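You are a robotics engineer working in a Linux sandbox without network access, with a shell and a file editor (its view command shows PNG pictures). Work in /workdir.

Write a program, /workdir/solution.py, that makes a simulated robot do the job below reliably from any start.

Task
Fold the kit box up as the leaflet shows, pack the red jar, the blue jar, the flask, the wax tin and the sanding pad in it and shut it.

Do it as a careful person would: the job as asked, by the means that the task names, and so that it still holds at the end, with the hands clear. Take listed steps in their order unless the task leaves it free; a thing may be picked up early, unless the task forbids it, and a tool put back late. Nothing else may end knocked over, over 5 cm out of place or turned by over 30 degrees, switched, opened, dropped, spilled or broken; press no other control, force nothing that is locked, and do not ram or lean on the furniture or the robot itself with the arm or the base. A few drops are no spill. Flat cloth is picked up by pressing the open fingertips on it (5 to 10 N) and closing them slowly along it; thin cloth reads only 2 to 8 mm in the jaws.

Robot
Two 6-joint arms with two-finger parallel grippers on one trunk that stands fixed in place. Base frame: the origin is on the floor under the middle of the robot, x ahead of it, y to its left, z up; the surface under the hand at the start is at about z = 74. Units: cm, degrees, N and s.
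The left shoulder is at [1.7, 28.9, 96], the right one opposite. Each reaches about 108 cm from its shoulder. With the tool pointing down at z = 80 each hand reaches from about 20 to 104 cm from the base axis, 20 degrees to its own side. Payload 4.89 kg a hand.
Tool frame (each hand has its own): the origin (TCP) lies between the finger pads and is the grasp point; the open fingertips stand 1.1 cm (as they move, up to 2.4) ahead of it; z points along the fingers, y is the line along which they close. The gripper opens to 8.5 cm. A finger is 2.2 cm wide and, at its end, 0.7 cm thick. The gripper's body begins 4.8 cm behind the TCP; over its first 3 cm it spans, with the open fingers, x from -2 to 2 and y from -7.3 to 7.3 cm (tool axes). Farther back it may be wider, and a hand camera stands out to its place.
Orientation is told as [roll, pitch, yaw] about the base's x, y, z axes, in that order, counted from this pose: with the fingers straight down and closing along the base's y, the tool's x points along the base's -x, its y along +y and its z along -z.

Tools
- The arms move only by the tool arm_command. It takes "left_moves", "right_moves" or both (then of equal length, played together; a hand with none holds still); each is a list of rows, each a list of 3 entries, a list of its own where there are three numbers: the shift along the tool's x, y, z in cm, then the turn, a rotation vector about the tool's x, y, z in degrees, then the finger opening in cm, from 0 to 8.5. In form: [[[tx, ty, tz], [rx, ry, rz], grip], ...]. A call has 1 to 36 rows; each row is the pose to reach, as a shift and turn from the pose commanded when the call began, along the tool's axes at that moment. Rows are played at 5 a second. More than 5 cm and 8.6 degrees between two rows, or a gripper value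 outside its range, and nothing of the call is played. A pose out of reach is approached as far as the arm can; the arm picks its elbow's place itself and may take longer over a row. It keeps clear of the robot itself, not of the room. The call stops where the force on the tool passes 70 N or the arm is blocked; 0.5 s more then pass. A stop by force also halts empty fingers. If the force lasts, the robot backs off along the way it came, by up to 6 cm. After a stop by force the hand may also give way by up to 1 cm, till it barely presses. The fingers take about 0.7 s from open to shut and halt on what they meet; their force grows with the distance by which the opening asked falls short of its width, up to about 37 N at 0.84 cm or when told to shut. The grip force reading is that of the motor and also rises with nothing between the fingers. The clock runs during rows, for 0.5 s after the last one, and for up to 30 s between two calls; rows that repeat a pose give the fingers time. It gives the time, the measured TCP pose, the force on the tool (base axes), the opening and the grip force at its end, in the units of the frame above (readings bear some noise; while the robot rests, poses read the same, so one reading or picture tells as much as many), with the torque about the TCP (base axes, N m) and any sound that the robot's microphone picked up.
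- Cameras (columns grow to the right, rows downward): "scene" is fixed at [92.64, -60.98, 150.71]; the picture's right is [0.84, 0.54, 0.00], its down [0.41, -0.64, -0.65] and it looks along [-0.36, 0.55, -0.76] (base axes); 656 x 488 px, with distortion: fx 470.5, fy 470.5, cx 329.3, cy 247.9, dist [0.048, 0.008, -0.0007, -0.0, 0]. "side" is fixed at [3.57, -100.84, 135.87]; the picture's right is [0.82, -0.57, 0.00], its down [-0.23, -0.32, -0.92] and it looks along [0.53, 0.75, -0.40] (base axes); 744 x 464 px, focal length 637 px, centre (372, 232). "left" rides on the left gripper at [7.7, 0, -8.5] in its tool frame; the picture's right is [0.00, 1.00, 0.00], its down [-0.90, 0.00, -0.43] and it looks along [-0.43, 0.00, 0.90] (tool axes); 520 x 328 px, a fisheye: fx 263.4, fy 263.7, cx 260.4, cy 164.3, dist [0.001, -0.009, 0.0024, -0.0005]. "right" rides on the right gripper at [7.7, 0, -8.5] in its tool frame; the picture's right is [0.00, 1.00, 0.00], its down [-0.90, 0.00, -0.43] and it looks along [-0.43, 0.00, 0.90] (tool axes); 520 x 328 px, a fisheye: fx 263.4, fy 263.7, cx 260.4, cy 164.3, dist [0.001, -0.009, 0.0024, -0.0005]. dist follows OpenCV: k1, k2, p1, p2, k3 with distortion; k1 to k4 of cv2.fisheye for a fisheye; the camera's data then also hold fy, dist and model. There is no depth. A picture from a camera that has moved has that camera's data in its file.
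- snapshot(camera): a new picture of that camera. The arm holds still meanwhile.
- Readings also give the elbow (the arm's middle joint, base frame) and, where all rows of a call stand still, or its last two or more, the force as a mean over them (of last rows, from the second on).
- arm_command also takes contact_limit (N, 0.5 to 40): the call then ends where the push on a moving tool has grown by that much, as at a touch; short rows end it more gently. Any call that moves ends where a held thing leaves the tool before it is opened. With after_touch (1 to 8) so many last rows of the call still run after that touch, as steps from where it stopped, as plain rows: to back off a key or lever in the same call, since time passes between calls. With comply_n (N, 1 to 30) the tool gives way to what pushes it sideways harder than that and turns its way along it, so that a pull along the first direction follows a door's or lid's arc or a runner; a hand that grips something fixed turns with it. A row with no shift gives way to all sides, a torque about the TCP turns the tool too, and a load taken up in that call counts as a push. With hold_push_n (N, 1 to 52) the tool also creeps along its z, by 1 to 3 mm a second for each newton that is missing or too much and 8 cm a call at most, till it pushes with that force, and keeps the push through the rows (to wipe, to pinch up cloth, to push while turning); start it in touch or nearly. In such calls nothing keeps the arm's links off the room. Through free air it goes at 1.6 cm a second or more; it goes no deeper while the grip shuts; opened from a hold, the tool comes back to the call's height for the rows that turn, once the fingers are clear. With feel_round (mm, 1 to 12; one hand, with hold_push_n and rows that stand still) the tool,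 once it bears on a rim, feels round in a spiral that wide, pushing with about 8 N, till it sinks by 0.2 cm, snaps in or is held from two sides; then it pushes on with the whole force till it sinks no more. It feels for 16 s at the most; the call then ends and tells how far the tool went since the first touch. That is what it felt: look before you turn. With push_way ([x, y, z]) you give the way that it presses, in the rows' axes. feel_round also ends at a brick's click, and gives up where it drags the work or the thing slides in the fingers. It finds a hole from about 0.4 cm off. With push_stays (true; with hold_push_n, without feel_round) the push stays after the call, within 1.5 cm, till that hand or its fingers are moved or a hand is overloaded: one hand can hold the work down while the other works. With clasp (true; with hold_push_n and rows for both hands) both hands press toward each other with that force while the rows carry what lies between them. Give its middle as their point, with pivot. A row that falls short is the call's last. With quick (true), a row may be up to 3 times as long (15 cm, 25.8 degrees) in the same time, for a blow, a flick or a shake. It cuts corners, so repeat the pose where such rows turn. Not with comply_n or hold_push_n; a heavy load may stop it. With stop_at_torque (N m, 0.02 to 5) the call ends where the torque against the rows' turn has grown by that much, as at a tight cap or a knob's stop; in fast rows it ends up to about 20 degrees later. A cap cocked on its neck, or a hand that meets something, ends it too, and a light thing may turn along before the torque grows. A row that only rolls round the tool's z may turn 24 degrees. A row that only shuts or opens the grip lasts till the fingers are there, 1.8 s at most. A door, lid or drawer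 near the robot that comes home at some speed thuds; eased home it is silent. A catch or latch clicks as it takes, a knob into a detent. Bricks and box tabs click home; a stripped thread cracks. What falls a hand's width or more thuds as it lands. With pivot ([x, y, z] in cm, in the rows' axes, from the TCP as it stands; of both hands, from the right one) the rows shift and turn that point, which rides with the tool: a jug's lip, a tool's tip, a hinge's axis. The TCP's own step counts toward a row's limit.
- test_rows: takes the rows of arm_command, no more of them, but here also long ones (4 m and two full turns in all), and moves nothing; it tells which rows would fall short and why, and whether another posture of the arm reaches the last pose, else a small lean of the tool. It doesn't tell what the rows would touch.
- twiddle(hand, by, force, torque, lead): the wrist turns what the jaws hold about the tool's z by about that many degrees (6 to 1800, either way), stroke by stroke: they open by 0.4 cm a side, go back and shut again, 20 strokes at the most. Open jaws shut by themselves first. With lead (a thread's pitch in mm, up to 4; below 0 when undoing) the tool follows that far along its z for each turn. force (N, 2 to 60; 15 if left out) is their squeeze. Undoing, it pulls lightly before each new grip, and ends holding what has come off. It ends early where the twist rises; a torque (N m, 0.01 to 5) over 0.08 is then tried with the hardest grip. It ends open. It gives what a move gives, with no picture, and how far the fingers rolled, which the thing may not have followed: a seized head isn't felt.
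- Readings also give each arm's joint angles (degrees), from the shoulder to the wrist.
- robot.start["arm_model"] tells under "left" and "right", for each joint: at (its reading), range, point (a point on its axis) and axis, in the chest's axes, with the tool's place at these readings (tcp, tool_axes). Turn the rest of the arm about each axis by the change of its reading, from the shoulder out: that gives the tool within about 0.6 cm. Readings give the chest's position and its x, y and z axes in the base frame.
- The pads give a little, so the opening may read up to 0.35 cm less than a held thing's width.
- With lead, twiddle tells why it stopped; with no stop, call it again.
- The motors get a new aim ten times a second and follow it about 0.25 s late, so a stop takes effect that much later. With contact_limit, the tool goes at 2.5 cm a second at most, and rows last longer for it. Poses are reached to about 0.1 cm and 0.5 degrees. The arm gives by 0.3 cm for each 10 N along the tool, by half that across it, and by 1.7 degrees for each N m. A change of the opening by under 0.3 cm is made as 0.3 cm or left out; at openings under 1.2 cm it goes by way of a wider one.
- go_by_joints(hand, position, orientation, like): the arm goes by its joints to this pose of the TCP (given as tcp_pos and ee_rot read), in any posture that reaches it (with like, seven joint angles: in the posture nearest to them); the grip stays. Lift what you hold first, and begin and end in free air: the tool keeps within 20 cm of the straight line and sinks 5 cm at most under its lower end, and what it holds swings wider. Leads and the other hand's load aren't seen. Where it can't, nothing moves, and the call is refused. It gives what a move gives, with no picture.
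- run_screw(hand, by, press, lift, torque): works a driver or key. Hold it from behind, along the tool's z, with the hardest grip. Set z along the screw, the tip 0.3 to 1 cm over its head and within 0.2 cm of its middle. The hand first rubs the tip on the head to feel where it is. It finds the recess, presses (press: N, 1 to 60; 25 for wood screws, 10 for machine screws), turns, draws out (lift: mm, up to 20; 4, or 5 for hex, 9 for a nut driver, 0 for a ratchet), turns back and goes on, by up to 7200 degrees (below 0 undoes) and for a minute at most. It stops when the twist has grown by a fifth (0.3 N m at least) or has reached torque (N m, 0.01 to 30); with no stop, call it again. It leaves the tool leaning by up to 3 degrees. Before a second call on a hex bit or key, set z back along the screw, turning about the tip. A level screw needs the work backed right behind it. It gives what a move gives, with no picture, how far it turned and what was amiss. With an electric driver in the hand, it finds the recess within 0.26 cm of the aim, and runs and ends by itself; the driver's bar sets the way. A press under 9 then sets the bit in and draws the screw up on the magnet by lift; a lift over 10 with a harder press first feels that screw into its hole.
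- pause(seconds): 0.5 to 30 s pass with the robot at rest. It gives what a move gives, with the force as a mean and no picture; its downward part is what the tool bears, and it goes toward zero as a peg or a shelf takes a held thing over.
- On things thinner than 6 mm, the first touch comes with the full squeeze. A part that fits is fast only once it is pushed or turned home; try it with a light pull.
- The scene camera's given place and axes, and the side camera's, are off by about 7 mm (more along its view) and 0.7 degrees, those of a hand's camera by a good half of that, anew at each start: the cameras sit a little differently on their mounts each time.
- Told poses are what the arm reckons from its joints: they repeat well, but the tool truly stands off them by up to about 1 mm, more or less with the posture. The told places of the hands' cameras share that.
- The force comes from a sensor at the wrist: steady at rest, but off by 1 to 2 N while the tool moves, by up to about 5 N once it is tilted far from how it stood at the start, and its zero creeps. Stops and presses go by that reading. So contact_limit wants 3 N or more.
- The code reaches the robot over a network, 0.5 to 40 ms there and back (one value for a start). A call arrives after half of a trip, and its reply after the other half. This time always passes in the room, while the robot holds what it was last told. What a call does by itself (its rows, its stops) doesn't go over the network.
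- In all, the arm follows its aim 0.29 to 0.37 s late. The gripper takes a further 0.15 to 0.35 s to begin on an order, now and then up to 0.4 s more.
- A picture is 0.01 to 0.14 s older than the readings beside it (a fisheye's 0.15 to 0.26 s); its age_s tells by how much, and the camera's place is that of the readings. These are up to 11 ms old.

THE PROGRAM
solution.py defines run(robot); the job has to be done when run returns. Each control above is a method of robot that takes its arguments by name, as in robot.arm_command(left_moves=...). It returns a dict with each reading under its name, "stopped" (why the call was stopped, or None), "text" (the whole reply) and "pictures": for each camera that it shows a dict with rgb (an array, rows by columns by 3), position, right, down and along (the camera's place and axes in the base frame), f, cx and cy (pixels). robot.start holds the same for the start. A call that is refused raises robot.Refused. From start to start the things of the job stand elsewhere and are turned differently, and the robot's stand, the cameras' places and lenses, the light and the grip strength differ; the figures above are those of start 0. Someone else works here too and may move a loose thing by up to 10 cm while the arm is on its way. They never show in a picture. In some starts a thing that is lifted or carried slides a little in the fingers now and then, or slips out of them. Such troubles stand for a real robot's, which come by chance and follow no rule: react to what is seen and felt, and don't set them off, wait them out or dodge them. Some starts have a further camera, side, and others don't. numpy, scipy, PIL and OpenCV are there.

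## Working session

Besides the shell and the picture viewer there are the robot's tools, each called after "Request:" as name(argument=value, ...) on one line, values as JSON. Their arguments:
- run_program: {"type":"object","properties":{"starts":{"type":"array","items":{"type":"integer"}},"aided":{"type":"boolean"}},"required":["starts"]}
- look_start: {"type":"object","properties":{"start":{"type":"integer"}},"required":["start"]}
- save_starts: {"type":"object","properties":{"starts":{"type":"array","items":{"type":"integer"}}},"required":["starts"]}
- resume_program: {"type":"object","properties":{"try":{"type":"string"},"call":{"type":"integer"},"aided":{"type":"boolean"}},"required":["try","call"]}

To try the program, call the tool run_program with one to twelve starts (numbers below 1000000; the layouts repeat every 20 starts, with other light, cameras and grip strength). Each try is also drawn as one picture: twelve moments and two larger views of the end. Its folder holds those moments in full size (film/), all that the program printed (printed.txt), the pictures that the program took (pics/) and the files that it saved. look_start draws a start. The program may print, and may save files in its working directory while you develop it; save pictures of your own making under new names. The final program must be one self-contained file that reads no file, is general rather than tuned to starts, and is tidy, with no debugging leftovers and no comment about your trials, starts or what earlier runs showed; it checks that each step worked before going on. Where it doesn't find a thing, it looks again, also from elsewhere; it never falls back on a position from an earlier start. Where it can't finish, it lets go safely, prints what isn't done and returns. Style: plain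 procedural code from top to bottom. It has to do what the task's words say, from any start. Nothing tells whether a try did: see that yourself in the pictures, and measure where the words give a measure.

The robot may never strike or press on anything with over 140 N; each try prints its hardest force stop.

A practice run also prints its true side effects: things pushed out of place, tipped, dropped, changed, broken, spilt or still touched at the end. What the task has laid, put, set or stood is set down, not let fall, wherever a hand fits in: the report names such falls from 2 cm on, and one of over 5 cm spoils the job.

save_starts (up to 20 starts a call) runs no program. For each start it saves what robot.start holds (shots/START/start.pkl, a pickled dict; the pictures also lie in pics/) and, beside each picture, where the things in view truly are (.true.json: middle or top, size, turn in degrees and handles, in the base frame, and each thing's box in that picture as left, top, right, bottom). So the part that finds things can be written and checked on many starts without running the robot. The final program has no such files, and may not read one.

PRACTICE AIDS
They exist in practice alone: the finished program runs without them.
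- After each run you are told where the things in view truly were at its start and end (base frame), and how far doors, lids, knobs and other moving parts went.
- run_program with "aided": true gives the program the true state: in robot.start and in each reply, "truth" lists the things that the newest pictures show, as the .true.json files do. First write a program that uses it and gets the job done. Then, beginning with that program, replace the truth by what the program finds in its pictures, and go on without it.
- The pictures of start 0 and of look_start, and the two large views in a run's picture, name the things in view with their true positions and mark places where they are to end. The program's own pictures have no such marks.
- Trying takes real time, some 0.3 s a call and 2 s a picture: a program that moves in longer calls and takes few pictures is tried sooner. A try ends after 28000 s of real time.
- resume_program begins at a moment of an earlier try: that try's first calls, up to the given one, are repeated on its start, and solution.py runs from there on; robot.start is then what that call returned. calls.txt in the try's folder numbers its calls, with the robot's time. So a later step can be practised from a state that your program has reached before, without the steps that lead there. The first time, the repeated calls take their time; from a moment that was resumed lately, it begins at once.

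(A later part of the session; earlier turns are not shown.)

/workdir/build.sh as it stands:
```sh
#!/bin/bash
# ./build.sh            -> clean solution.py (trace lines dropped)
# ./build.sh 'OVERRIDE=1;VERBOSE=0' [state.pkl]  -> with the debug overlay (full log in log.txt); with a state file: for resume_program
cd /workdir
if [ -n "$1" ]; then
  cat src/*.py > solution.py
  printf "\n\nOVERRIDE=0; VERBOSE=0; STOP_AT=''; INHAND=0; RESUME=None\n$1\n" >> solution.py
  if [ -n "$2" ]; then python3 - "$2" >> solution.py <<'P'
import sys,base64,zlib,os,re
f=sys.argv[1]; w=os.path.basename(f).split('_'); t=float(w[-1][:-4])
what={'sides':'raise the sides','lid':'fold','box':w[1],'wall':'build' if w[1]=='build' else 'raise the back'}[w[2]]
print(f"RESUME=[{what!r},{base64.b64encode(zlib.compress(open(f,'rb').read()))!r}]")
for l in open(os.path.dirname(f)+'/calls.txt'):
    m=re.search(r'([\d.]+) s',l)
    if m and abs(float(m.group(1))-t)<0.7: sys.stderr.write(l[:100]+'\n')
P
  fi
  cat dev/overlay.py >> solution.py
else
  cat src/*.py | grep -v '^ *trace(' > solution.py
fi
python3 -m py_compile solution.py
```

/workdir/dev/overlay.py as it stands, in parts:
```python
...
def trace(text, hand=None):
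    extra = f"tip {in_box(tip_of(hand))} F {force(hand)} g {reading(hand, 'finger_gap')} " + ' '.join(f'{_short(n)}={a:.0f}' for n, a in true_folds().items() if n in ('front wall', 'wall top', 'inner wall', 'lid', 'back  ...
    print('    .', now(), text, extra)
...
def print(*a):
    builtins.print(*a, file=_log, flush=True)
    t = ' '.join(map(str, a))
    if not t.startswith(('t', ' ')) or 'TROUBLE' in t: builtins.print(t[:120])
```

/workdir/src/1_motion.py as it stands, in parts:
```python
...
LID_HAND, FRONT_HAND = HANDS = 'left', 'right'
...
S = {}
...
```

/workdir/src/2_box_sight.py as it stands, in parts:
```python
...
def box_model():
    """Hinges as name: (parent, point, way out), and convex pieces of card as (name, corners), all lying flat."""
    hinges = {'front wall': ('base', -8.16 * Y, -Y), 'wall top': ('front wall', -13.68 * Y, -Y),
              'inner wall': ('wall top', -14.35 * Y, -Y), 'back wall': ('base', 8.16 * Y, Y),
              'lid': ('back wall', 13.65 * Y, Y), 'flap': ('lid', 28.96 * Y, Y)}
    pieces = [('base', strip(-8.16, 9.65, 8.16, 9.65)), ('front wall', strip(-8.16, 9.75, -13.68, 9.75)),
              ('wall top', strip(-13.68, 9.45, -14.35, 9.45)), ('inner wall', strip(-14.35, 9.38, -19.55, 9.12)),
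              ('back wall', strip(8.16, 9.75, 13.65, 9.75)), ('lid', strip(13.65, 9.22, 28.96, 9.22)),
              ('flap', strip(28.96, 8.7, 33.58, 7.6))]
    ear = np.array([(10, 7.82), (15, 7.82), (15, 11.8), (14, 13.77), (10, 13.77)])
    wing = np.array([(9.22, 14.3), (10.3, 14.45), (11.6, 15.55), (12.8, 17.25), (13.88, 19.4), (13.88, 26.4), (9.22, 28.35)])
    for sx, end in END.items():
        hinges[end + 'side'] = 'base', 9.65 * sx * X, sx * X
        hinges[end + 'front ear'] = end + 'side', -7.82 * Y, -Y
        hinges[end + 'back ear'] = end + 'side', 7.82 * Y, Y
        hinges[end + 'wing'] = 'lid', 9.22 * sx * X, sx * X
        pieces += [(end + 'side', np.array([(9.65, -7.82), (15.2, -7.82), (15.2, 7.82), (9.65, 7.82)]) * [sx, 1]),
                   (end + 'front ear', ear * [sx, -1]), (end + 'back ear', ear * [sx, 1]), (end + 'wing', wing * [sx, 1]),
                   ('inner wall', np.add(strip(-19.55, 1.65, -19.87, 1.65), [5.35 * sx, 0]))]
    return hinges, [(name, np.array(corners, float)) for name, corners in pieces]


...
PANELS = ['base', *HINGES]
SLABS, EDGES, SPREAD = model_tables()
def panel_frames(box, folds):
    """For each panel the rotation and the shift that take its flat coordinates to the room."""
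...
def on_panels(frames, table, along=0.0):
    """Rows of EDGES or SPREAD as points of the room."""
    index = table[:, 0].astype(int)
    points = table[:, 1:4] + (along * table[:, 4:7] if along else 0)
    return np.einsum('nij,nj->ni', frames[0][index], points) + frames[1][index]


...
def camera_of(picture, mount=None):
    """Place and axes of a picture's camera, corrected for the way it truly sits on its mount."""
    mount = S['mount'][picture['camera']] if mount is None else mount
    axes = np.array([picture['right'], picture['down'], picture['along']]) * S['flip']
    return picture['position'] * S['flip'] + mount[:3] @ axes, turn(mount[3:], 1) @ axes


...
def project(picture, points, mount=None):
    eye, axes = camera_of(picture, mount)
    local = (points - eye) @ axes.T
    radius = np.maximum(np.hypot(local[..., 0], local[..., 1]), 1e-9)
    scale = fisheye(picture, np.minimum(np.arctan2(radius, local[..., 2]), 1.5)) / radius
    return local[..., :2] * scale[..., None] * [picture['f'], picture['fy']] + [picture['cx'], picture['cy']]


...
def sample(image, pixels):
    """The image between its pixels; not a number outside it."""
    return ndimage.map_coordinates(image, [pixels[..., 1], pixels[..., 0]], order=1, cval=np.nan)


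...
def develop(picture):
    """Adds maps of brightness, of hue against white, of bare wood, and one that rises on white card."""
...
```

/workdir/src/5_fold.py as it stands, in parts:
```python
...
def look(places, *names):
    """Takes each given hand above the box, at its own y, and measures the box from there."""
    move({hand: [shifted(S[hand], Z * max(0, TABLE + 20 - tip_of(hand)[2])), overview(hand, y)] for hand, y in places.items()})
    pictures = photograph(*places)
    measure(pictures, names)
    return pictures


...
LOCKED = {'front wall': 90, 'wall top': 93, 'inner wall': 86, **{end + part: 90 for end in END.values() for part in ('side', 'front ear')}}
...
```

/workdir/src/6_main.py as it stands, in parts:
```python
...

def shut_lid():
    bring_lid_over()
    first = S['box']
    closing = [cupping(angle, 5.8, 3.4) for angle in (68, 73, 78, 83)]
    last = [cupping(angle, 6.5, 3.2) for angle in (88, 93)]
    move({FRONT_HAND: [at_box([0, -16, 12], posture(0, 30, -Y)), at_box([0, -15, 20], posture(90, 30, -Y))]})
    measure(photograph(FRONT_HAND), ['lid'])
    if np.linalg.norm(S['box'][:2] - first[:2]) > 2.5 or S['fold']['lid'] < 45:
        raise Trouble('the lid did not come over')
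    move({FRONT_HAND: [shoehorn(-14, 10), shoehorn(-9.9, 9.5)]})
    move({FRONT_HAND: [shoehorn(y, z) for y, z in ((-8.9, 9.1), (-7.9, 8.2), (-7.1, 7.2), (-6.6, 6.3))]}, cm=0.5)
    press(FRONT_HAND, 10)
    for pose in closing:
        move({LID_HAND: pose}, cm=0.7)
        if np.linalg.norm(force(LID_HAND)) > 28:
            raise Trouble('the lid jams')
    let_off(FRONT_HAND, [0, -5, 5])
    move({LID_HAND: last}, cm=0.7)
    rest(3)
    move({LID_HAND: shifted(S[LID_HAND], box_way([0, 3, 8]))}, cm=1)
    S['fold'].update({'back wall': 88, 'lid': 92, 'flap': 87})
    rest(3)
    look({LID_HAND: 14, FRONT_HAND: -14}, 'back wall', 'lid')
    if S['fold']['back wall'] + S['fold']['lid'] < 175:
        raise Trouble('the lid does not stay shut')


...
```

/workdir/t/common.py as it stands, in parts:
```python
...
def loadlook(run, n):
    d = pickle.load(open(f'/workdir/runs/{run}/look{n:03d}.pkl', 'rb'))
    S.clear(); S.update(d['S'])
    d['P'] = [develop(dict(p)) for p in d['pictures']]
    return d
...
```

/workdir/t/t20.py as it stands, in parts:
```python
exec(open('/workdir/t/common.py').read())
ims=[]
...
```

View /tmp/a.png

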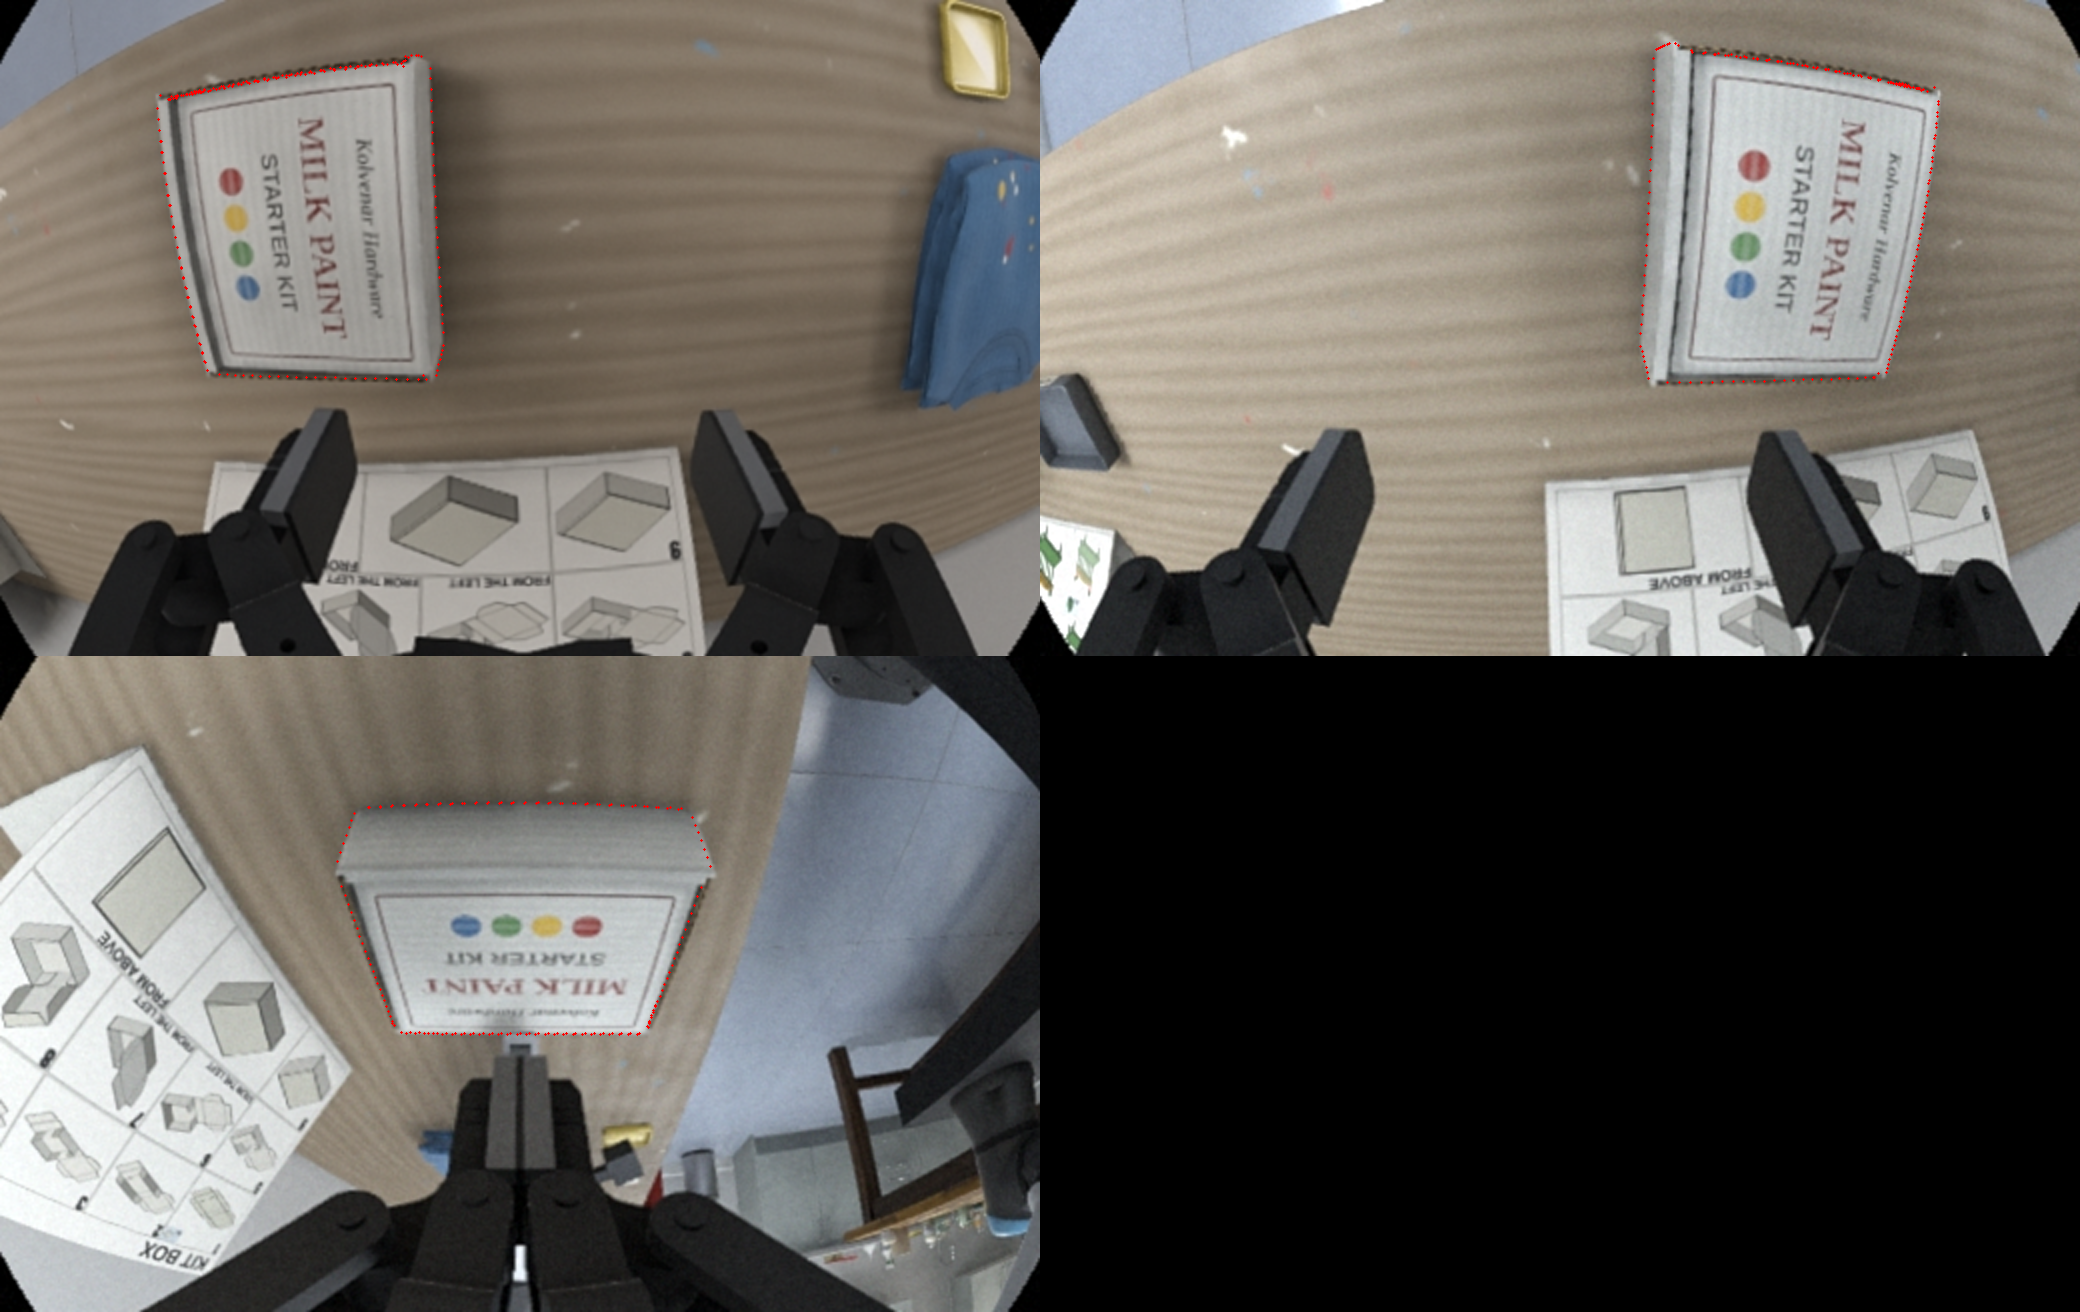

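```bash
cd /workdir; cat > t/t21.py <<'E'
exec(open('/workdir/t/common.py').read())
import os
def lid_match(pictures):
    face = SPREAD[SPREAD[:, 0] == PANELS.index('lid')]
    angles = np.arange(70, 100, 0.5)
    scores = []
    for angle in angles:
        points = on_panels(panel_frames(S['box'], {**S['fold'], 'back wall': 88, 'lid': angle}), face * [1,1,1,0])
        a, b = (np.nan_to_num(sample(p['grey'], project(p, points)), nan=1.0) for p in pictures)
        scores.append(np.corrcoef(a, b)[0, 1])
    return angles, np.array(scores)
for run in sorted(glob.glob('/workdir/runs/04[0-6]_*')):
    fs = sorted(glob.glob(run+'/look*.pkl'))
    for f in fs[-14:]:
        d = pickle.load(open(f,'rb'))
        if len(d['pictures'])==2 and d['folds'].get('back wall',0)>40 and d['folds'].get('lid',0)>30 and d['S']['fold']['lid']>80 and 0 < 1:
            S.clear(); S.update(d['S']); S.setdefault('locked', LOCKED); S.setdefault('lies on','base')
            P=[develop(dict(p)) for p in d['pictures']]
            t=time.time(); a,s=lid_match(P)
            print(os.path.basename(run), f[-7:-4], 'true', d['folds']['back wall'], d['folds']['lid'], '-> ', a[s.argmax()], s.max().round(2), 'second', s[np.abs(a-a[s.argmax()])>3].max().round(2), 'z', P[0]['position'][2], round(time.time()-t,2))
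E
python3 t/t21.py
```

```text
040_start20 041 true 87.9 94.6 ->  94.0 0.97 second 0.65 z 107.58 0.05
040_start21 040 true 87.8 93.8 ->  93.5 0.96 second 0.62 z 107.6 0.05
040_start26 040 true 87.9 94.6 ->  93.5 0.94 second 0.74 z 107.61 0.05
040_start27 042 true 88.5 93.9 ->  93.5 0.98 second 0.78 z 107.39 0.05
040_start28 048 true 50.5 48.1 ->  99.5 -0.08 second -0.09 z 107.6 0.05
040_start28 049 true 50.5 48.1 ->  70.0 0.27 second 0.14 z 121.54 0.05
040_start28 052 true 87.8 94.1 ->  93.5 0.97 second 0.66 z 107.53 0.05
040_start29 047 true 86.2 76.9 ->  75.5 0.93 second 0.62 z 107.58 0.05
040_start29 051 true 88.3 94.1 ->  94.0 0.96 second 0.62 z 107.6 0.05
040_start30 045 true 87.8 94.0 ->  93.0 0.97 second 0.79 z 107.61 0.05
040_start32 044 true 88.1 94.4 ->  93.5 0.97 second 0.77 z 107.67 0.05
040_start33 043 true 87.8 93.6 ->  93.0 0.94 second 0.62 z 107.58 0.05
040_start34 047 true 87.9 94.6 ->  93.5 0.92 second 0.73 z 107.62 0.05
040_start35 040 true 87.9 94.6 ->  93.5 0.98 second 0.74 z 107.68 0.05
040_start36 042 true 87.9 94.6 ->  94.0 0.97 second 0.7 z 107.55 0.05
041_start28 003 true 49.3 39.2 ->  70.0 0.25 second 0.13 z 107.63 0.05
041_start28 004 true 49.3 39.2 ->  70.0 0.4 second 0.28 z 121.53 0.05
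041_start28 007 true 87.9 94.5 ->  94.0 0.98 second 0.72 z 107.55 0.05
042_start28 003 true 88.0 94.4 ->  94.0 0.98 second 0.71 z 107.6 0.05
046_start29 026 true 88.7 93.7 ->  94.0 0.97 second 0.6 z 107.58 0.05
046_start29 027 true 88.7 93.7 ->  94.0 0.97 second 0.74 z 121.52 0.05
046_start29 028 true 88.7 93.7 ->  94.5 0.97 second 0.64 z 107.62 0.05
046_start29 030 true 87.9 94.5 ->  94.0 0.96 second 0.62 z 107.5 0.05
046_start29 031 true 87.9 94.5 ->  94.0 0.97 second 0.73 z 121.5 0.05
046_start29 032 true 87.9 94.5 ->  94.5 0.96 second 0.62 z 107.64 0.05
046_start29 034 true 87.9 94.6 ->  94.0 0.95 second 0.62 z 107.53 0.05
046_start29 035 true 87.9 94.6 ->  94.5 0.96 second 0.73 z 121.51 0.05
046_start29 036 true 87.9 94.6 ->  94.5 0.96 second 0.63 z 107.48 0.05
046_start29 038 true 87.9 94.6 ->  94.0 0.97 second 0.64 z 107.56 0.05
```

```bash
cd /workdir; python3 - <<'E'
import re
p='src/6_main.py'; s=open(p).read()
s=s.replace('''def shut_lid():
''','''def lid_is_down(pictures):
    """Whether the lid lies level with the walls: its angle is the one at which its print looks the same to both cameras."""
    face, fits = SPREAD[SPREAD[:, 0] == PANELS.index('lid')] * [1, 1, 1, 0], []
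    for angle in np.arange(70, 100, 0.5):
        points = on_panels(panel_frames(S['box'], {**S['fold'], 'back wall': 88, 'lid': angle}), face)
        views = [np.nan_to_num(sample(picture['grey'], project(picture, points)), nan=1.0) for picture in pictures]
        fits.append((np.corrcoef(views)[0, 1], angle))
    likeness, angle = max(fits)
    trace(f'lid {angle} {likeness:.2f}')
    return likeness > 0.6 and angle >= 90


def shut_lid():
''')
s=s.replace('''    look({LID_HAND: 14, FRONT_HAND: -14}, 'back wall', 'lid')
    if S['fold']['back wall'] + S['fold']['lid'] < 175:
''','''    if not lid_is_down(look({LID_HAND: 14, FRONT_HAND: -14})):
''')
open(p,'w').write(s)
E
./build.sh 'OVERRIDE=0' && python3 t/mock.py 0 2>&1 | tail -5; cat t/sum.sh
```

```text
  File "solution.py", line 1893, in g
  File "solution.py", line 1759, in carry_out
  File "solution.py", line 1709, in shut_lid
  File "solution.py", line 1681, in lid_is_down
IndexError: invalid index to scalar variable.
#!/bin/bash
# t/sum.sh 040 : the notable lines of a batch
for d in /workdir/runs/$1_start*; do echo "== ${d##*/} $(grep -c . $d/log.txt)"; python3 - $d/log.txt <<'P'
import sys,re
import numpy as np
for l in open(sys.argv[1]):
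    l=l.rstrip()
    show=re.search(r'passed its|TROUBLE|Trying|Taking|False|slip|!!|thud|crack|blocked|Giving',l)
    m=re.search(r'look\d+ err \[([^\]]*)\](.*)',l)
    if m:
        e=np.abs(np.array(m.group(1).split(),float))
        show=e[:2].max()>0.35 or e[2]>1.3
        for n,a,b in re.findall(r'(\w+):(-?\d+)/(-?\d+)',m.group(2)):
            a,b=int(a),int(b)
            if n in('ns','fs','nw','fw') and 0<b<83 and abs(a-b)<12 and 'nbe' not in l and a<83: show=1
            if n=='flap' and 0<b<45 or abs(a-b)>12: show=1
    m=re.search(r'pinched .* g ([\d.]+)',l)
    if m and float(m.group(1))>1.1: show=1
    if re.search(r'press -?5.3 8',l): show=1
    if show: print(l[:135])
    if 'carry_out shut' in l: print('   ',l.split()[0],*re.findall(r'(?:back|lid|flap|nw|fw)=\d+',l))
P
done
```

```bash
cd /workdir; grep -n "photograph\|measure" t/mock.py | head
```

```text
34:photograph=lambda *h: rest(0.6) or []
35:measure=lambda *a: None
```

```bash
cd /workdir; sed -i '35a lid_is_down=lambda p: True' t/mock.py; python3 t/mock.py 0 2>&1 | tail -3
```

```text
The box is folded, packed and shut.
600.1999999999998 288
```

Request:
run_program(starts=[40,41,42,43,44,45,46,47,48,49,50,51], aided=true)

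```text
start 40: the program ran to its end; ended at 794 s after 408 calls; force stops 0; side effects: none; picture: runs/047_start40/film.png
truly, at the start (base frame, cm): kit box middle [74.8, -7.3, 74.1], turned 0.0 degrees; red jar middle [58.6, -27.5, 75.5], turned 41.0 degrees; kit box inside top [74.8, -7.2, 74.3], turned 0.0 degrees; blue jar middle [61.5, -35.6, 75.5], turned -115.0 degrees; flask middle [74.2, -38.3, 75.1], turned 174.0 degrees; wax tin middle [57.0, 29.4, 75.0], turned -39.0 degrees; sanding pad middle [81.4, 30.4, 75.1], turned 173.0 degrees; kit box left lid wing middle [63.5, 14.4, 74.1], turned to 0.0 degrees (shut 90.0, open 0.0); kit box left back ear middle [62.4, 3.5, 74.1], turned to 0.0 degrees (shut 90.0, open 0.0); kit box inner wall middle [74.7, -24.4, 74.1], turned to -0.0 degrees (shut 90.0, open 0.0); kit box lid middle [74.8, 14.0, 74.1], turned to 0.0 degrees (shut 90.0, open 0.0); kit box left front ear middle [62.3, -18.1, 74.1], turned to -0.0 degrees (shut 90.0, open 0.0); kit box wall top middle [74.7, -21.3, 74.1], turned to -0.0 degrees (shut 90.0, open 0.0); kit box back wall middle [74.8, 3.6, 74.1], turned to -0.0 degrees (shut 90.0, open 0.0); kit box lid flap middle [74.9, 23.9, 74.1], turned to 0.0 degrees (shut 90.0, open 0.0); kit box front wall middle [74.7, -18.3, 74.1], turned to -0.0 degrees (shut 90.0, open 0.0)
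truly, at the end (base frame, cm): kit box middle [68.0, -2.9, 74.1], turned -2.0 degrees; red jar middle [66.3, -6.8, 75.8], turned 149.0 degrees; kit box inside top [68.0, -2.7, 74.3], turned -2.0 degrees; blue jar middle [73.0, 0.7, 75.8], turned -81.0 degrees; flask middle [72.5, -5.3, 75.4], turned 134.0 degrees; wax tin middle [62.3, -3.0, 75.3], turned -36.0 degrees; sanding pad middle [67.2, 1.9, 75.4], turned 176.0 degrees; yellow dish middle [57.5, 57.0, 74.7], turned -90.0 degrees; pink pot middle [57.0, 72.0, 76.3], turned -90.0 degrees; kit box left front ear middle [61.1, -10.6, 76.9], turned to 89.6 degrees (shut 90.0, open 0.0); kit box wall top middle [67.8, -10.8, 79.6], turned to 92.9 degrees (shut 90.0, open 0.0); folded blue t-shirt middle [78.7, 61.7, 77.1], turned -89.0 degrees; folded blue t-shirt middle [77.9, 60.9, 75.0], turned -91.0 degrees; kit box front wall middle [67.8, -11.1, 76.9], turned to 89.5 degrees (shut 90.0, open 0.0)
truly, parts that move: kit box left lid wing turns from 90 (shut) to 0 (open) degrees: 0 at the start, 0 to 165.5 on the way, 96.3 at the end; kit box left back ear turns from 90 (shut) to 0 (open) degrees: 0 at the start, -58.1 to 150.1 on the way, 89.6 at the end; kit box inner wall turns from 90 (shut) to 0 (open) degrees: -0 at the start, -0 to 109.1 on the way, 86.4 at the end; kit box lid turns from 90 (shut) to 0 (open) degrees: 0 at the start, 0 to 93.3 on the way, 93.3 at the end; kit box left front ear turns from 90 (shut) to 0 (open) degrees: -0 at the start, -58.2 to 151.8 on the way, 89.6 at the end; kit box wall top turns from 90 (shut) to 0 (open) degrees: -0 at the start, -0 to 98.3 on the way, 92.9 at the end; kit box back wall turns from 90 (shut) to 0 (open) degrees: -0 at the start, -0 to 90.5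 on the way, 88.9 at the end; kit box lid flap turns from 90 (shut) to 0 (open) degrees: 0 at the start, -11.5 to 107.6 on the way, 86.7 at the end
The box is folded, packed and shut.

start 41: the program ran to its end; ended at 758 s after 402 calls; force stops 0; side effects: none; picture: runs/047_start41/film.png
truly, at the start (base frame, cm): kit box middle [64.6, -5.5, 74.1], turned -7.0 degrees; red jar middle [59.2, -33.4, 75.5], turned 49.0 degrees; kit box inside top [64.7, -5.3, 74.3], turned -7.0 degrees; blue jar middle [77.0, -31.5, 75.5], turned 126.0 degrees; flask middle [46.6, -39.8, 75.1], turned 41.0 degrees; wax tin middle [69.4, 39.1, 75.0], turned -144.0 degrees; sanding pad middle [52.0, 31.2, 75.1], turned -171.0 degrees; kit box lid flap middle [68.7, 25.5, 74.1], turned to 0.0 degrees (shut 90.0, open 0.0); kit box lid middle [67.4, 15.7, 74.1], turned to 0.0 degrees (shut 90.0, open 0.0); kit box left lid wing middle [56.2, 17.5, 74.1], turned to 0.0 degrees (shut 90.0, open 0.0); kit box inner wall middle [62.4, -22.4, 74.1], turned to -0.0 degrees (shut 90.0, open 0.0); kit box right lid wing middle [78.7, 14.6, 74.1], turned to 0.0 degrees (shut 90.0, open 0.0); kit box back wall middle [66.1, 5.4, 74.1], turned to -0.0 degrees (shut 90.0, open 0.0); kit box wall top middle [62.8, -19.4, 74.1], turned to -0.0 degrees (shut 90.0, open 0.0); kit box front wall middle [63.2, -16.3, 74.1], turned to -0.0 degrees (shut 90.0, open 0.0); kit box left back ear middle [53.7, 6.8, 74.1], turned to 0.0 degrees (shut 90.0, open 0.0)
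truly, at the end (base frame, cm): kit box middle [64.3, -5.1, 74.1], turned -7.0 degrees; red jar middle [62.3, -8.9, 75.8], turned 121.0 degrees; kit box inside top [64.3, -4.9, 74.3], turned -7.0 degrees; blue jar middle [69.6, -1.9, 75.8], turned 155.0 degrees; flask middle [68.6, -7.6, 75.4], turned -51.0 degrees; wax tin middle [58.6, -4.4, 75.3], turned -162.0 degrees; sanding pad middle [63.6, -0.3, 75.4], turned 171.0 degrees; yellow dish middle [47.5, 62.0, 74.7], turned -90.0 degrees; scrap tray middle [66.5, -63.0, 75.6], turned -90.0 degrees; kit box wall top middle [63.4, -12.8, 79.6], turned to 94.0 degrees (shut 90.0, open 0.0); folded blue t-shirt middle [68.7, 66.7, 77.1], turned -89.0 degrees; kit box left front ear middle [56.7, -12.0, 76.9], turned to 89.6 degrees (shut 90.0, open 0.0); folded blue t-shirt middle [67.9, 65.9, 75.0], turned -91.0 degrees; kit box front wall middle [63.3, -13.2, 76.9], turned to 89.5 degrees (shut 90.0, open 0.0); kit box inner wall middle [63.4, -12.5, 76.9], turned to 85.3 degrees (shut 90.0, open 0.0); kit box lid flap middle [63.4, -12.0, 76.9], turned to 86.1 degrees (shut 90.0, open 0.0)
truly, parts that move: kit box lid flap turns from 90 (shut) to 0 (open) degrees: 0 at the start, -11.9 to 109.7 on the way, 86.1 at the end; kit box lid turns from 90 (shut) to 0 (open) degrees: 0 at the start, 0 to 93.7 on the way, 93.7 at the end; kit box left lid wing turns from 90 (shut) to 0 (open) degrees: 0 at the start, 0 to 166.4 on the way, 96.1 at the end; kit box inner wall turns from 90 (shut) to 0 (open) degrees: -0 at the start, -0 to 109.1 on the way, 85.3 at the end; kit box right lid wing turns from 90 (shut) to 0 (open) degrees: 0 at the start, 0 to 161.5 on the way, 93.4 at the end; kit box back wall turns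 from 90 (shut) to 0 (open) degrees: -0 at the start, -0 to 90.5 on the way, 87.8 at the end; kit box wall top turns from 90 (shut) to 0 (open) degrees: -0 at the start, -0 to 97.7 on the way, 94 at the end; kit box front wall turns from 90 (shut) to 0 (open) degrees: -0 at the start, -0 to 90.5 on the way, 89.5 at the end
The box is folded, packed and shut.

start 42: the program ran to its end; ended at 751 s after 401 calls; force stops 0; side effects: none; picture: runs/047_start42/film.png
truly, at the start (base frame, cm): kit box middle [64.9, -7.9, 74.1], turned 0.0 degrees; red jar middle [53.6, -31.9, 75.5], turned -5.0 degrees; kit box inside top [64.9, -7.8, 74.3], turned 0.0 degrees; blue jar middle [74.5, -32.0, 75.5], turned 148.0 degrees; flask middle [63.7, -41.5, 75.1], turned 104.0 degrees; wax tin middle [59.8, 42.1, 75.0], turned 55.0 degrees; sanding pad middle [87.1, 36.9, 75.1], turned 71.0 degrees; kit box inner wall middle [64.8, -25.0, 74.1], turned to -0.0 degrees (shut 90.0, open 0.0); kit box wall top middle [64.8, -21.9, 74.1], turned to -0.0 degrees (shut 90.0, open 0.0); kit box front wall middle [64.8, -18.9, 74.1], turned to -0.0 degrees (shut 90.0, open 0.0); kit box left front ear middle [52.4, -18.7, 74.1], turned to -0.0 degrees (shut 90.0, open 0.0); kit box lid flap middle [64.9, 23.3, 74.1], turned to 0.0 degrees (shut 90.0, open 0.0); kit box lid middle [64.9, 13.4, 74.1], turned to 0.0 degrees (shut 90.0, open 0.0); kit box left lid wing middle [53.6, 13.8, 74.1], turned to 0.0 degrees (shut 90.0, open 0.0); kit box left side middle [52.4, -7.9, 74.1], turned to 0.0 degrees (shut 90.0, open 0.0); kit box right front ear middle [77.2, -18.7, 74.1], turned to -0.0 degrees (shut 90.0, open 0.0)
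truly, at the end (base frame, cm): kit box middle [64.1, -7.9, 74.1], turned 0.0 degrees; red jar middle [62.6, -11.9, 75.8], turned 75.0 degrees; kit box inside top [64.1, -7.8, 74.3], turned 0.0 degrees; blue jar middle [69.0, -4.3, 75.8], turned -176.0 degrees; flask middle [68.6, -10.0, 75.4], turned 136.0 degrees; wax tin middle [58.4, -8.2, 75.3], turned 43.0 degrees; sanding pad middle [63.0, -3.1, 75.4], turned -3.0 degrees; yellow dish middle [52.5, 62.0, 74.7], turned -90.0 degrees; kit box wall top middle [64.1, -15.8, 79.6], turned to 92.7 degrees (shut 90.0, open 0.0); kit box left front ear middle [57.3, -15.8, 76.9], turned to 89.6 degrees (shut 90.0, open 0.0); kit box front wall middle [64.1, -16.1, 76.9], turned to 89.5 degrees (shut 90.0, open 0.0); kit box inner wall middle [64.1, -15.4, 76.9], turned to 86.6 degrees (shut 90.0, open 0.0); kit box lid flap middle [64.1, -15.0, 77.1], turned to 86.6 degrees (shut 90.0, open 0.0); scrap tray middle [71.5, -63.0, 75.6], turned -90.0 degrees; kit box right front ear middle [70.8, -15.8, 76.9], turned to 89.6 degrees (shut 90.0, open 0.0); folded blue t-shirt middle [73.7, 66.7, 77.1], turned -89.0 degrees
truly, parts that move: kit box inner wall turns from 90 (shut) to 0 (open) degrees: -0 at the start, -0 to 109 on the way, 86.6 at the end; kit box wall top turns from 90 (shut) to 0 (open) degrees: -0 at the start, -0 to 97.8 on the way, 92.7 at the end; kit box front wall turns from 90 (shut) to 0 (open) degrees: -0 at the start, -0 to 90.5 on the way, 89.5 at the end; kit box left front ear turns from 90 (shut) to 0 (open) degrees: -0 at the start, -60.2 to 150.7 on the way, 89.6 at the end; kit box lid flap turns from 90 (shut) to 0 (open) degrees: 0 at the start, -11.8 to 108.7 on the way, 86.6 at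 the end; kit box lid turns from 90 (shut) to 0 (open) degrees: 0 at the start, 0 to 93.2 on the way, 93.2 at the end; kit box left lid wing turns from 90 (shut) to 0 (open) degrees: 0 at the start, 0 to 168.3 on the way, 97.3 at the end; kit box left side turns from 90 (shut) to 0 (open) degrees: 0 at the start, 0 to 155.4 on the way, 90 at the end
The box is folded, packed and shut.

start 43: the program ran to its end; ended at 775 s after 408 calls; force stops 0; side effects: none; picture: runs/047_start43/film.png
truly, at the start (base frame, cm): kit box middle [73.9, -4.6, 74.1], turned 1.0 degrees; red jar middle [62.1, -27.2, 75.5], turned 17.0 degrees; kit box inside top [73.9, -4.4, 74.3], turned 1.0 degrees; blue jar middle [91.2, -28.6, 75.5], turned -21.0 degrees; flask middle [76.5, -38.5, 75.1], turned 17.0 degrees; wax tin middle [60.6, 43.4, 75.0], turned -139.0 degrees; sanding pad middle [70.5, 35.8, 75.1], turned -177.0 degrees; kit box lid flap middle [73.4, 26.7, 74.1], turned to 0.0 degrees (shut 90.0, open 0.0); kit box left lid wing middle [62.2, 16.9, 74.1], turned to 0.0 degrees (shut 90.0, open 0.0); kit box lid middle [73.6, 16.7, 74.1], turned to 0.0 degrees (shut 90.0, open 0.0); kit box right lid wing middle [84.9, 17.2, 74.1], turned to 0.0 degrees (shut 90.0, open 0.0); kit box left front ear middle [61.6, -15.5, 74.1], turned to -0.0 degrees (shut 90.0, open 0.0); kit box back wall middle [73.7, 6.3, 74.1], turned to -0.0 degrees (shut 90.0, open 0.0); kit box left back ear middle [61.3, 6.0, 74.1], turned to 0.0 degrees (shut 90.0, open 0.0); kit box inner wall middle [74.1, -21.7, 74.1], turned to -0.0 degrees (shut 90.0, open 0.0); kit box wall top middle [74.0, -18.6, 74.1], turned to -0.0 degrees (shut 90.0, open 0.0)
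truly, at the end (base frame, cm): kit box middle [69.6, -2.0, 74.1], turned 8.0 degrees; red jar middle [68.6, -6.0, 75.8], turned 105.0 degrees; kit box inside top [69.6, -1.9, 74.3], turned 8.0 degrees; blue jar middle [73.9, 2.5, 75.8], turned 22.0 degrees; flask middle [74.3, -3.4, 75.4], turned -36.0 degrees; wax tin middle [63.8, -2.9, 75.3], turned -139.0 degrees; sanding pad middle [67.8, 2.6, 75.4], turned -175.0 degrees; yellow dish middle [57.5, 67.0, 74.7], turned -90.0 degrees; scrap tray middle [76.5, -58.0, 75.6], turned -90.0 degrees; acorn finial middle [76.5, -76.2, 94.7], turned -90.0 degrees; kit box left front ear middle [64.1, -10.7, 76.9], turned to 89.6 degrees (shut 90.0, open 0.0)
truly, parts that move: kit box lid flap turns from 90 (shut) to 0 (open) degrees: 0 at the start, -13.1 to 107.5 on the way, 85.2 at the end; kit box left lid wing turns from 90 (shut) to 0 (open) degrees: 0 at the start, 0 to 164 on the way, 94.9 at the end; kit box lid turns from 90 (shut) to 0 (open) degrees: 0 at the start, 0 to 94.6 on the way, 94.6 at the end; kit box right lid wing turns from 90 (shut) to 0 (open) degrees: 0 at the start, 0 to 164.9 on the way, 95.3 at the end; kit box left front ear turns from 90 (shut) to 0 (open) degrees: -0 at the start, -58.8 to 152.3 on the way, 89.6 at the end; kit box back wall turns from 90 (shut) to 0 (open) degrees: -0 at the start, -0 to 90.4 on the way, 87.9 at the end; kit box left back ear turns from 90 (shut) to 0 (open) degrees: 0 at the start, -58.7 to 151.4 on the way, 89.5 at the end; kit box inner wall turns from 90 (shut) to 0 (open) degrees: -0 at the start, -0 to 100.2 on the way, 84.5 at the end
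The box is folded, packed and shut.

start 44: the program ran to its end; ended at 799 s after 424 calls; force stops 0; side effects: none; picture: runs/047_start44/film.png
truly, at the start (base frame, cm): kit box middle [64.1, -16.1, 74.1], turned 6.0 degrees; red jar middle [71.6, -51.8, 75.5], turned -97.0 degrees; kit box inside top [64.1, -16.0, 74.3], turned 6.0 degrees; blue jar middle [62.8, -42.1, 75.5], turned -24.0 degrees; flask middle [87.5, -36.3, 75.1], turned 89.0 degrees; wax tin middle [58.6, 23.8, 75.0], turned -99.0 degrees; sanding pad middle [70.1, 26.2, 75.1], turned 132.0 degrees; kit box left front ear middle [53.0, -28.2, 74.1], turned to -0.0 degrees (shut 90.0, open 0.0); kit box lid flap middle [60.6, 14.9, 74.1], turned to 0.0 degrees (shut 90.0, open 0.0); kit box inner wall middle [66.1, -33.1, 74.1], turned to -0.0 degrees (shut 90.0, open 0.0); kit box left lid wing middle [50.4, 4.1, 74.1], turned to 0.0 degrees (shut 90.0, open 0.0); kit box wall top middle [65.7, -30.1, 74.1], turned to -0.0 degrees (shut 90.0, open 0.0); kit box lid middle [61.7, 5.1, 74.1], turned to 0.0 degrees (shut 90.0, open 0.0); kit box front wall middle [65.4, -27.0, 74.1], turned to -0.0 degrees (shut 90.0, open 0.0); kit box left side middle [51.8, -17.5, 74.1], turned to 0.0 degrees (shut 90.0, open 0.0); kit box right lid wing middle [72.9, 6.7, 74.1], turned to 0.0 degrees (shut 90.0, open 0.0)
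truly, at the end (base frame, cm): kit box middle [64.2, -11.3, 74.1], turned 7.0 degrees; red jar middle [63.1, -15.6, 75.8], turned -55.0 degrees; kit box inside top [64.1, -11.1, 74.3], turned 7.0 degrees; blue jar middle [68.7, -7.1, 75.8], turned 19.0 degrees; flask middle [68.9, -13.0, 75.4], turned -38.0 degrees; wax tin middle [58.6, -12.2, 75.3], turned -103.0 degrees; sanding pad middle [62.4, -6.9, 75.4], turned -175.0 degrees; yellow dish middle [52.5, 57.0, 74.7], turned -90.0 degrees; kit box left front ear middle [58.4, -19.9, 76.9], turned to 89.6 degrees (shut 90.0, open 0.0); kit box wall top middle [65.1, -19.1, 79.6], turned to 94.6 degrees (shut 90.0, open 0.0); kit box front wall middle [65.1, -19.4, 76.9], turned to 89.5 degrees (shut 90.0, open 0.0); kit box inner wall middle [65.1, -18.7, 76.9], turned to 84.7 degrees (shut 90.0, open 0.0); kit box lid flap middle [65.0, -18.3, 76.7], turned to 85.2 degrees (shut 90.0, open 0.0); folded blue t-shirt middle [73.7, 61.7, 77.1], turned -89.0 degrees; kit box left side middle [54.6, -12.5, 76.9], turned to 90.0 degrees (shut 90.0, open 0.0); kit box left lid wing middle [55.2, -11.9, 77.2], turned to 96.1 degrees (shut 90.0, open 0.0)
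truly, parts that move: kit box left front ear turns from 90 (shut) to 0 (open) degrees: -0 at the start, -63.5 to 151.1 on the way, 89.6 at the end; kit box lid flap turns from 90 (shut) to 0 (open) degrees: 0 at the start, -11.8 to 109.5 on the way, 85.2 at the end; kit box inner wall turns from 90 (shut) to 0 (open) degrees: -0 at the start, -0 to 108.8 on the way, 84.7 at the end; kit box left lid wing turns from 90 (shut) to 0 (open) degrees: 0 at the start, 0 to 166.2 on the way, 96.1 at the end; kit box wall top turns from 90 (shut) to 0 (open) degrees: -0 at the start, -0 to 98.2 on the way, 94.6 at the end; kit box lid turns from 90 (shut) to 0 (open) degrees: 0 at the start, 0 to 94.6 on the way, 94.6 at the end; kit box front wall turns from 90 (shut) to 0 (open) degrees: -0 at the start, -0 to 90.5 on the way, 89.5 at the end; kit box left side turns from 90 (shut) to 0 (open) degrees: 0 at the start, 0 to 156.4 on the way, 90 at the end
The wax tin slipped out of the fingers.
The box is folded, packed and shut.

start 45: the program ran to its end; ended at 884 s after 470 calls; force stops 0; side effects: none; picture: runs/047_start45/film.png
truly, at the start (base frame, cm): kit box middle [56.5, -0.1, 74.1], turned 39.0 degrees; red jar middle [73.0, -19.2, 75.5], turned 83.0 degrees; kit box inside top [56.4, 0.0, 74.3], turned 39.0 degrees; blue jar middle [57.5, -29.6, 75.5], turned 149.0 degrees; flask middle [53.2, -38.0, 75.1], turned 142.0 degrees; wax tin middle [58.0, 36.3, 75.0], turned -137.0 degrees; sanding pad middle [68.1, 46.2, 75.1], turned 179.0 degrees; kit box right back ear middle [59.5, 16.1, 74.1], turned to 0.0 degrees (shut 90.0, open 0.0); kit box right lid wing middle [51.9, 23.9, 74.1], turned to 0.0 degrees (shut 90.0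, open 0.0); kit box right side middle [66.3, 7.7, 74.1], turned to -0.0 degrees (shut 90.0, open 0.0); kit box left front ear middle [53.6, -16.2, 74.1], turned to -0.0 degrees (shut 90.0, open 0.0); kit box back wall middle [49.7, 8.5, 74.1], turned to -0.0 degrees (shut 90.0, open 0.0); kit box lid middle [43.2, 16.6, 74.1], turned to -0.0 degrees (shut 90.0, open 0.0); kit box left side middle [46.8, -7.8, 74.1], turned to 0.0 degrees (shut 90.0, open 0.0); kit box front wall middle [63.4, -8.6, 74.1], turned to -0.0 degrees (shut 90.0, open 0.0); kit box wall top middle [65.3, -11.0, 74.1], turned to -0.0 degrees (shut 90.0, open 0.0)
truly, at the end (base frame, cm): kit box middle [61.3, 2.2, 74.1], turned 16.0 degrees; red jar middle [60.9, -2.0, 75.8], turned -2.0 degrees; kit box inside top [61.2, 2.4, 74.3], turned 16.0 degrees; blue jar middle [65.1, 7.1, 75.8], turned -158.0 degrees; flask middle [66.1, 1.5, 75.4], turned 152.0 degrees; wax tin middle [55.9, 0.5, 75.3], turned -133.0 degrees; sanding pad middle [58.9, 6.5, 75.4], turned -167.0 degrees; yellow dish middle [47.5, 62.0, 74.7], turned -90.0 degrees; scrap tray middle [66.5, -63.0, 75.6], turned -90.0 degrees; folded blue t-shirt middle [68.7, 66.7, 77.1], turned -89.0 degrees; folded blue t-shirt middle [67.9, 65.9, 75.0], turned -91.0 degrees; kit box back wall middle [59.0, 10.2, 76.9], turned to 87.7 degrees (shut 90.0, open 0.0); acorn finial middle [66.5, -81.2, 94.7], turned -90.0 degrees; kit box right back ear middle [65.6, 11.6, 76.9], turned to 89.5 degrees (shut 90.0, open 0.0); kit box left back ear middle [52.6, 7.9, 76.9], turned to 89.5 degrees (shut 90.0, open 0.0)
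truly, parts that move: kit box right back ear turns from 90 (shut) to 0 (open) degrees: 0 at the start, -55.2 to 150.6 on the way, 89.5 at the end; kit box right lid wing turns from 90 (shut) to 0 (open) degrees: 0 at the start, 0 to 164.4 on the way, 95.1 at the end; kit box right side turns from 90 (shut) to 0 (open) degrees: -0 at the start, -0 to 154 on the way, 89.8 at the end; kit box left front ear turns from 90 (shut) to 0 (open) degrees: -0 at the start, -60.2 to 152.2 on the way, 89.6 at the end; kit box back wall turns from 90 (shut) to 0 (open) degrees: -0 at the start, -0 to 90.4 on the way, 87.7 at the end; kit box lid turns from 90 (shut) to 0 (open) degrees: -0 at the start, -0 to 92.3 on the way, 92.3 at the end; kit box left side turns from 90 (shut) to 0 (open) degrees: 0 at the start, 0 to 155.4 on the way, 90 at the end; kit box front wall turns from 90 (shut) to 0 (open) degrees: -0 at the start, -0 to 90.5 on the way, 89.5 at the end
The wax tin slipped out of the fingers.
The flask slipped out of the fingers.
The box is folded, packed and shut.

start 46: the program ran to its end; ended at 748 s after 401 calls; force stops 0; side effects: none; picture: runs/047_start46/film.png
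truly, at the start (base frame, cm): kit box middle [63.1, -9.9, 74.1], turned 2.0 degrees; red jar middle [50.9, -40.8, 75.5], turned -33.0 degrees; kit box inside top [63.1, -9.8, 74.3], turned 2.0 degrees; blue jar middle [63.4, -41.3, 75.5], turned 65.0 degrees; flask middle [77.8, -31.4, 75.1], turned 37.0 degrees; wax tin middle [53.8, 35.7, 75.0], turned 13.0 degrees; sanding pad middle [70.5, 36.4, 75.1], turned 175.0 degrees; kit box left lid wing middle [50.9, 11.3, 74.1], turned to 0.0 degrees (shut 90.0, open 0.0); kit box lid middle [62.3, 11.4, 74.1], turned to 0.0 degrees (shut 90.0, open 0.0); kit box lid flap middle [61.9, 21.3, 74.1], turned to 0.0 degrees (shut 90.0, open 0.0); kit box inner wall middle [63.8, -27.0, 74.1], turned to -0.0 degrees (shut 90.0, open 0.0); kit box wall top middle [63.6, -23.9, 74.1], turned to -0.0 degrees (shut 90.0, open 0.0); kit box left back ear middle [50.3, 0.3, 74.1], turned to 0.0 degrees (shut 90.0, open 0.0); kit box back wall middle [62.7, 1.0, 74.1], turned to -0.0 degrees (shut 90.0, open 0.0); kit box front wall middle [63.5, -20.9, 74.1], turned to -0.0 degrees (shut 90.0, open 0.0); kit box left front ear middle [51.1, -21.2, 74.1], turned to -0.0 degrees (shut 90.0, open 0.0)
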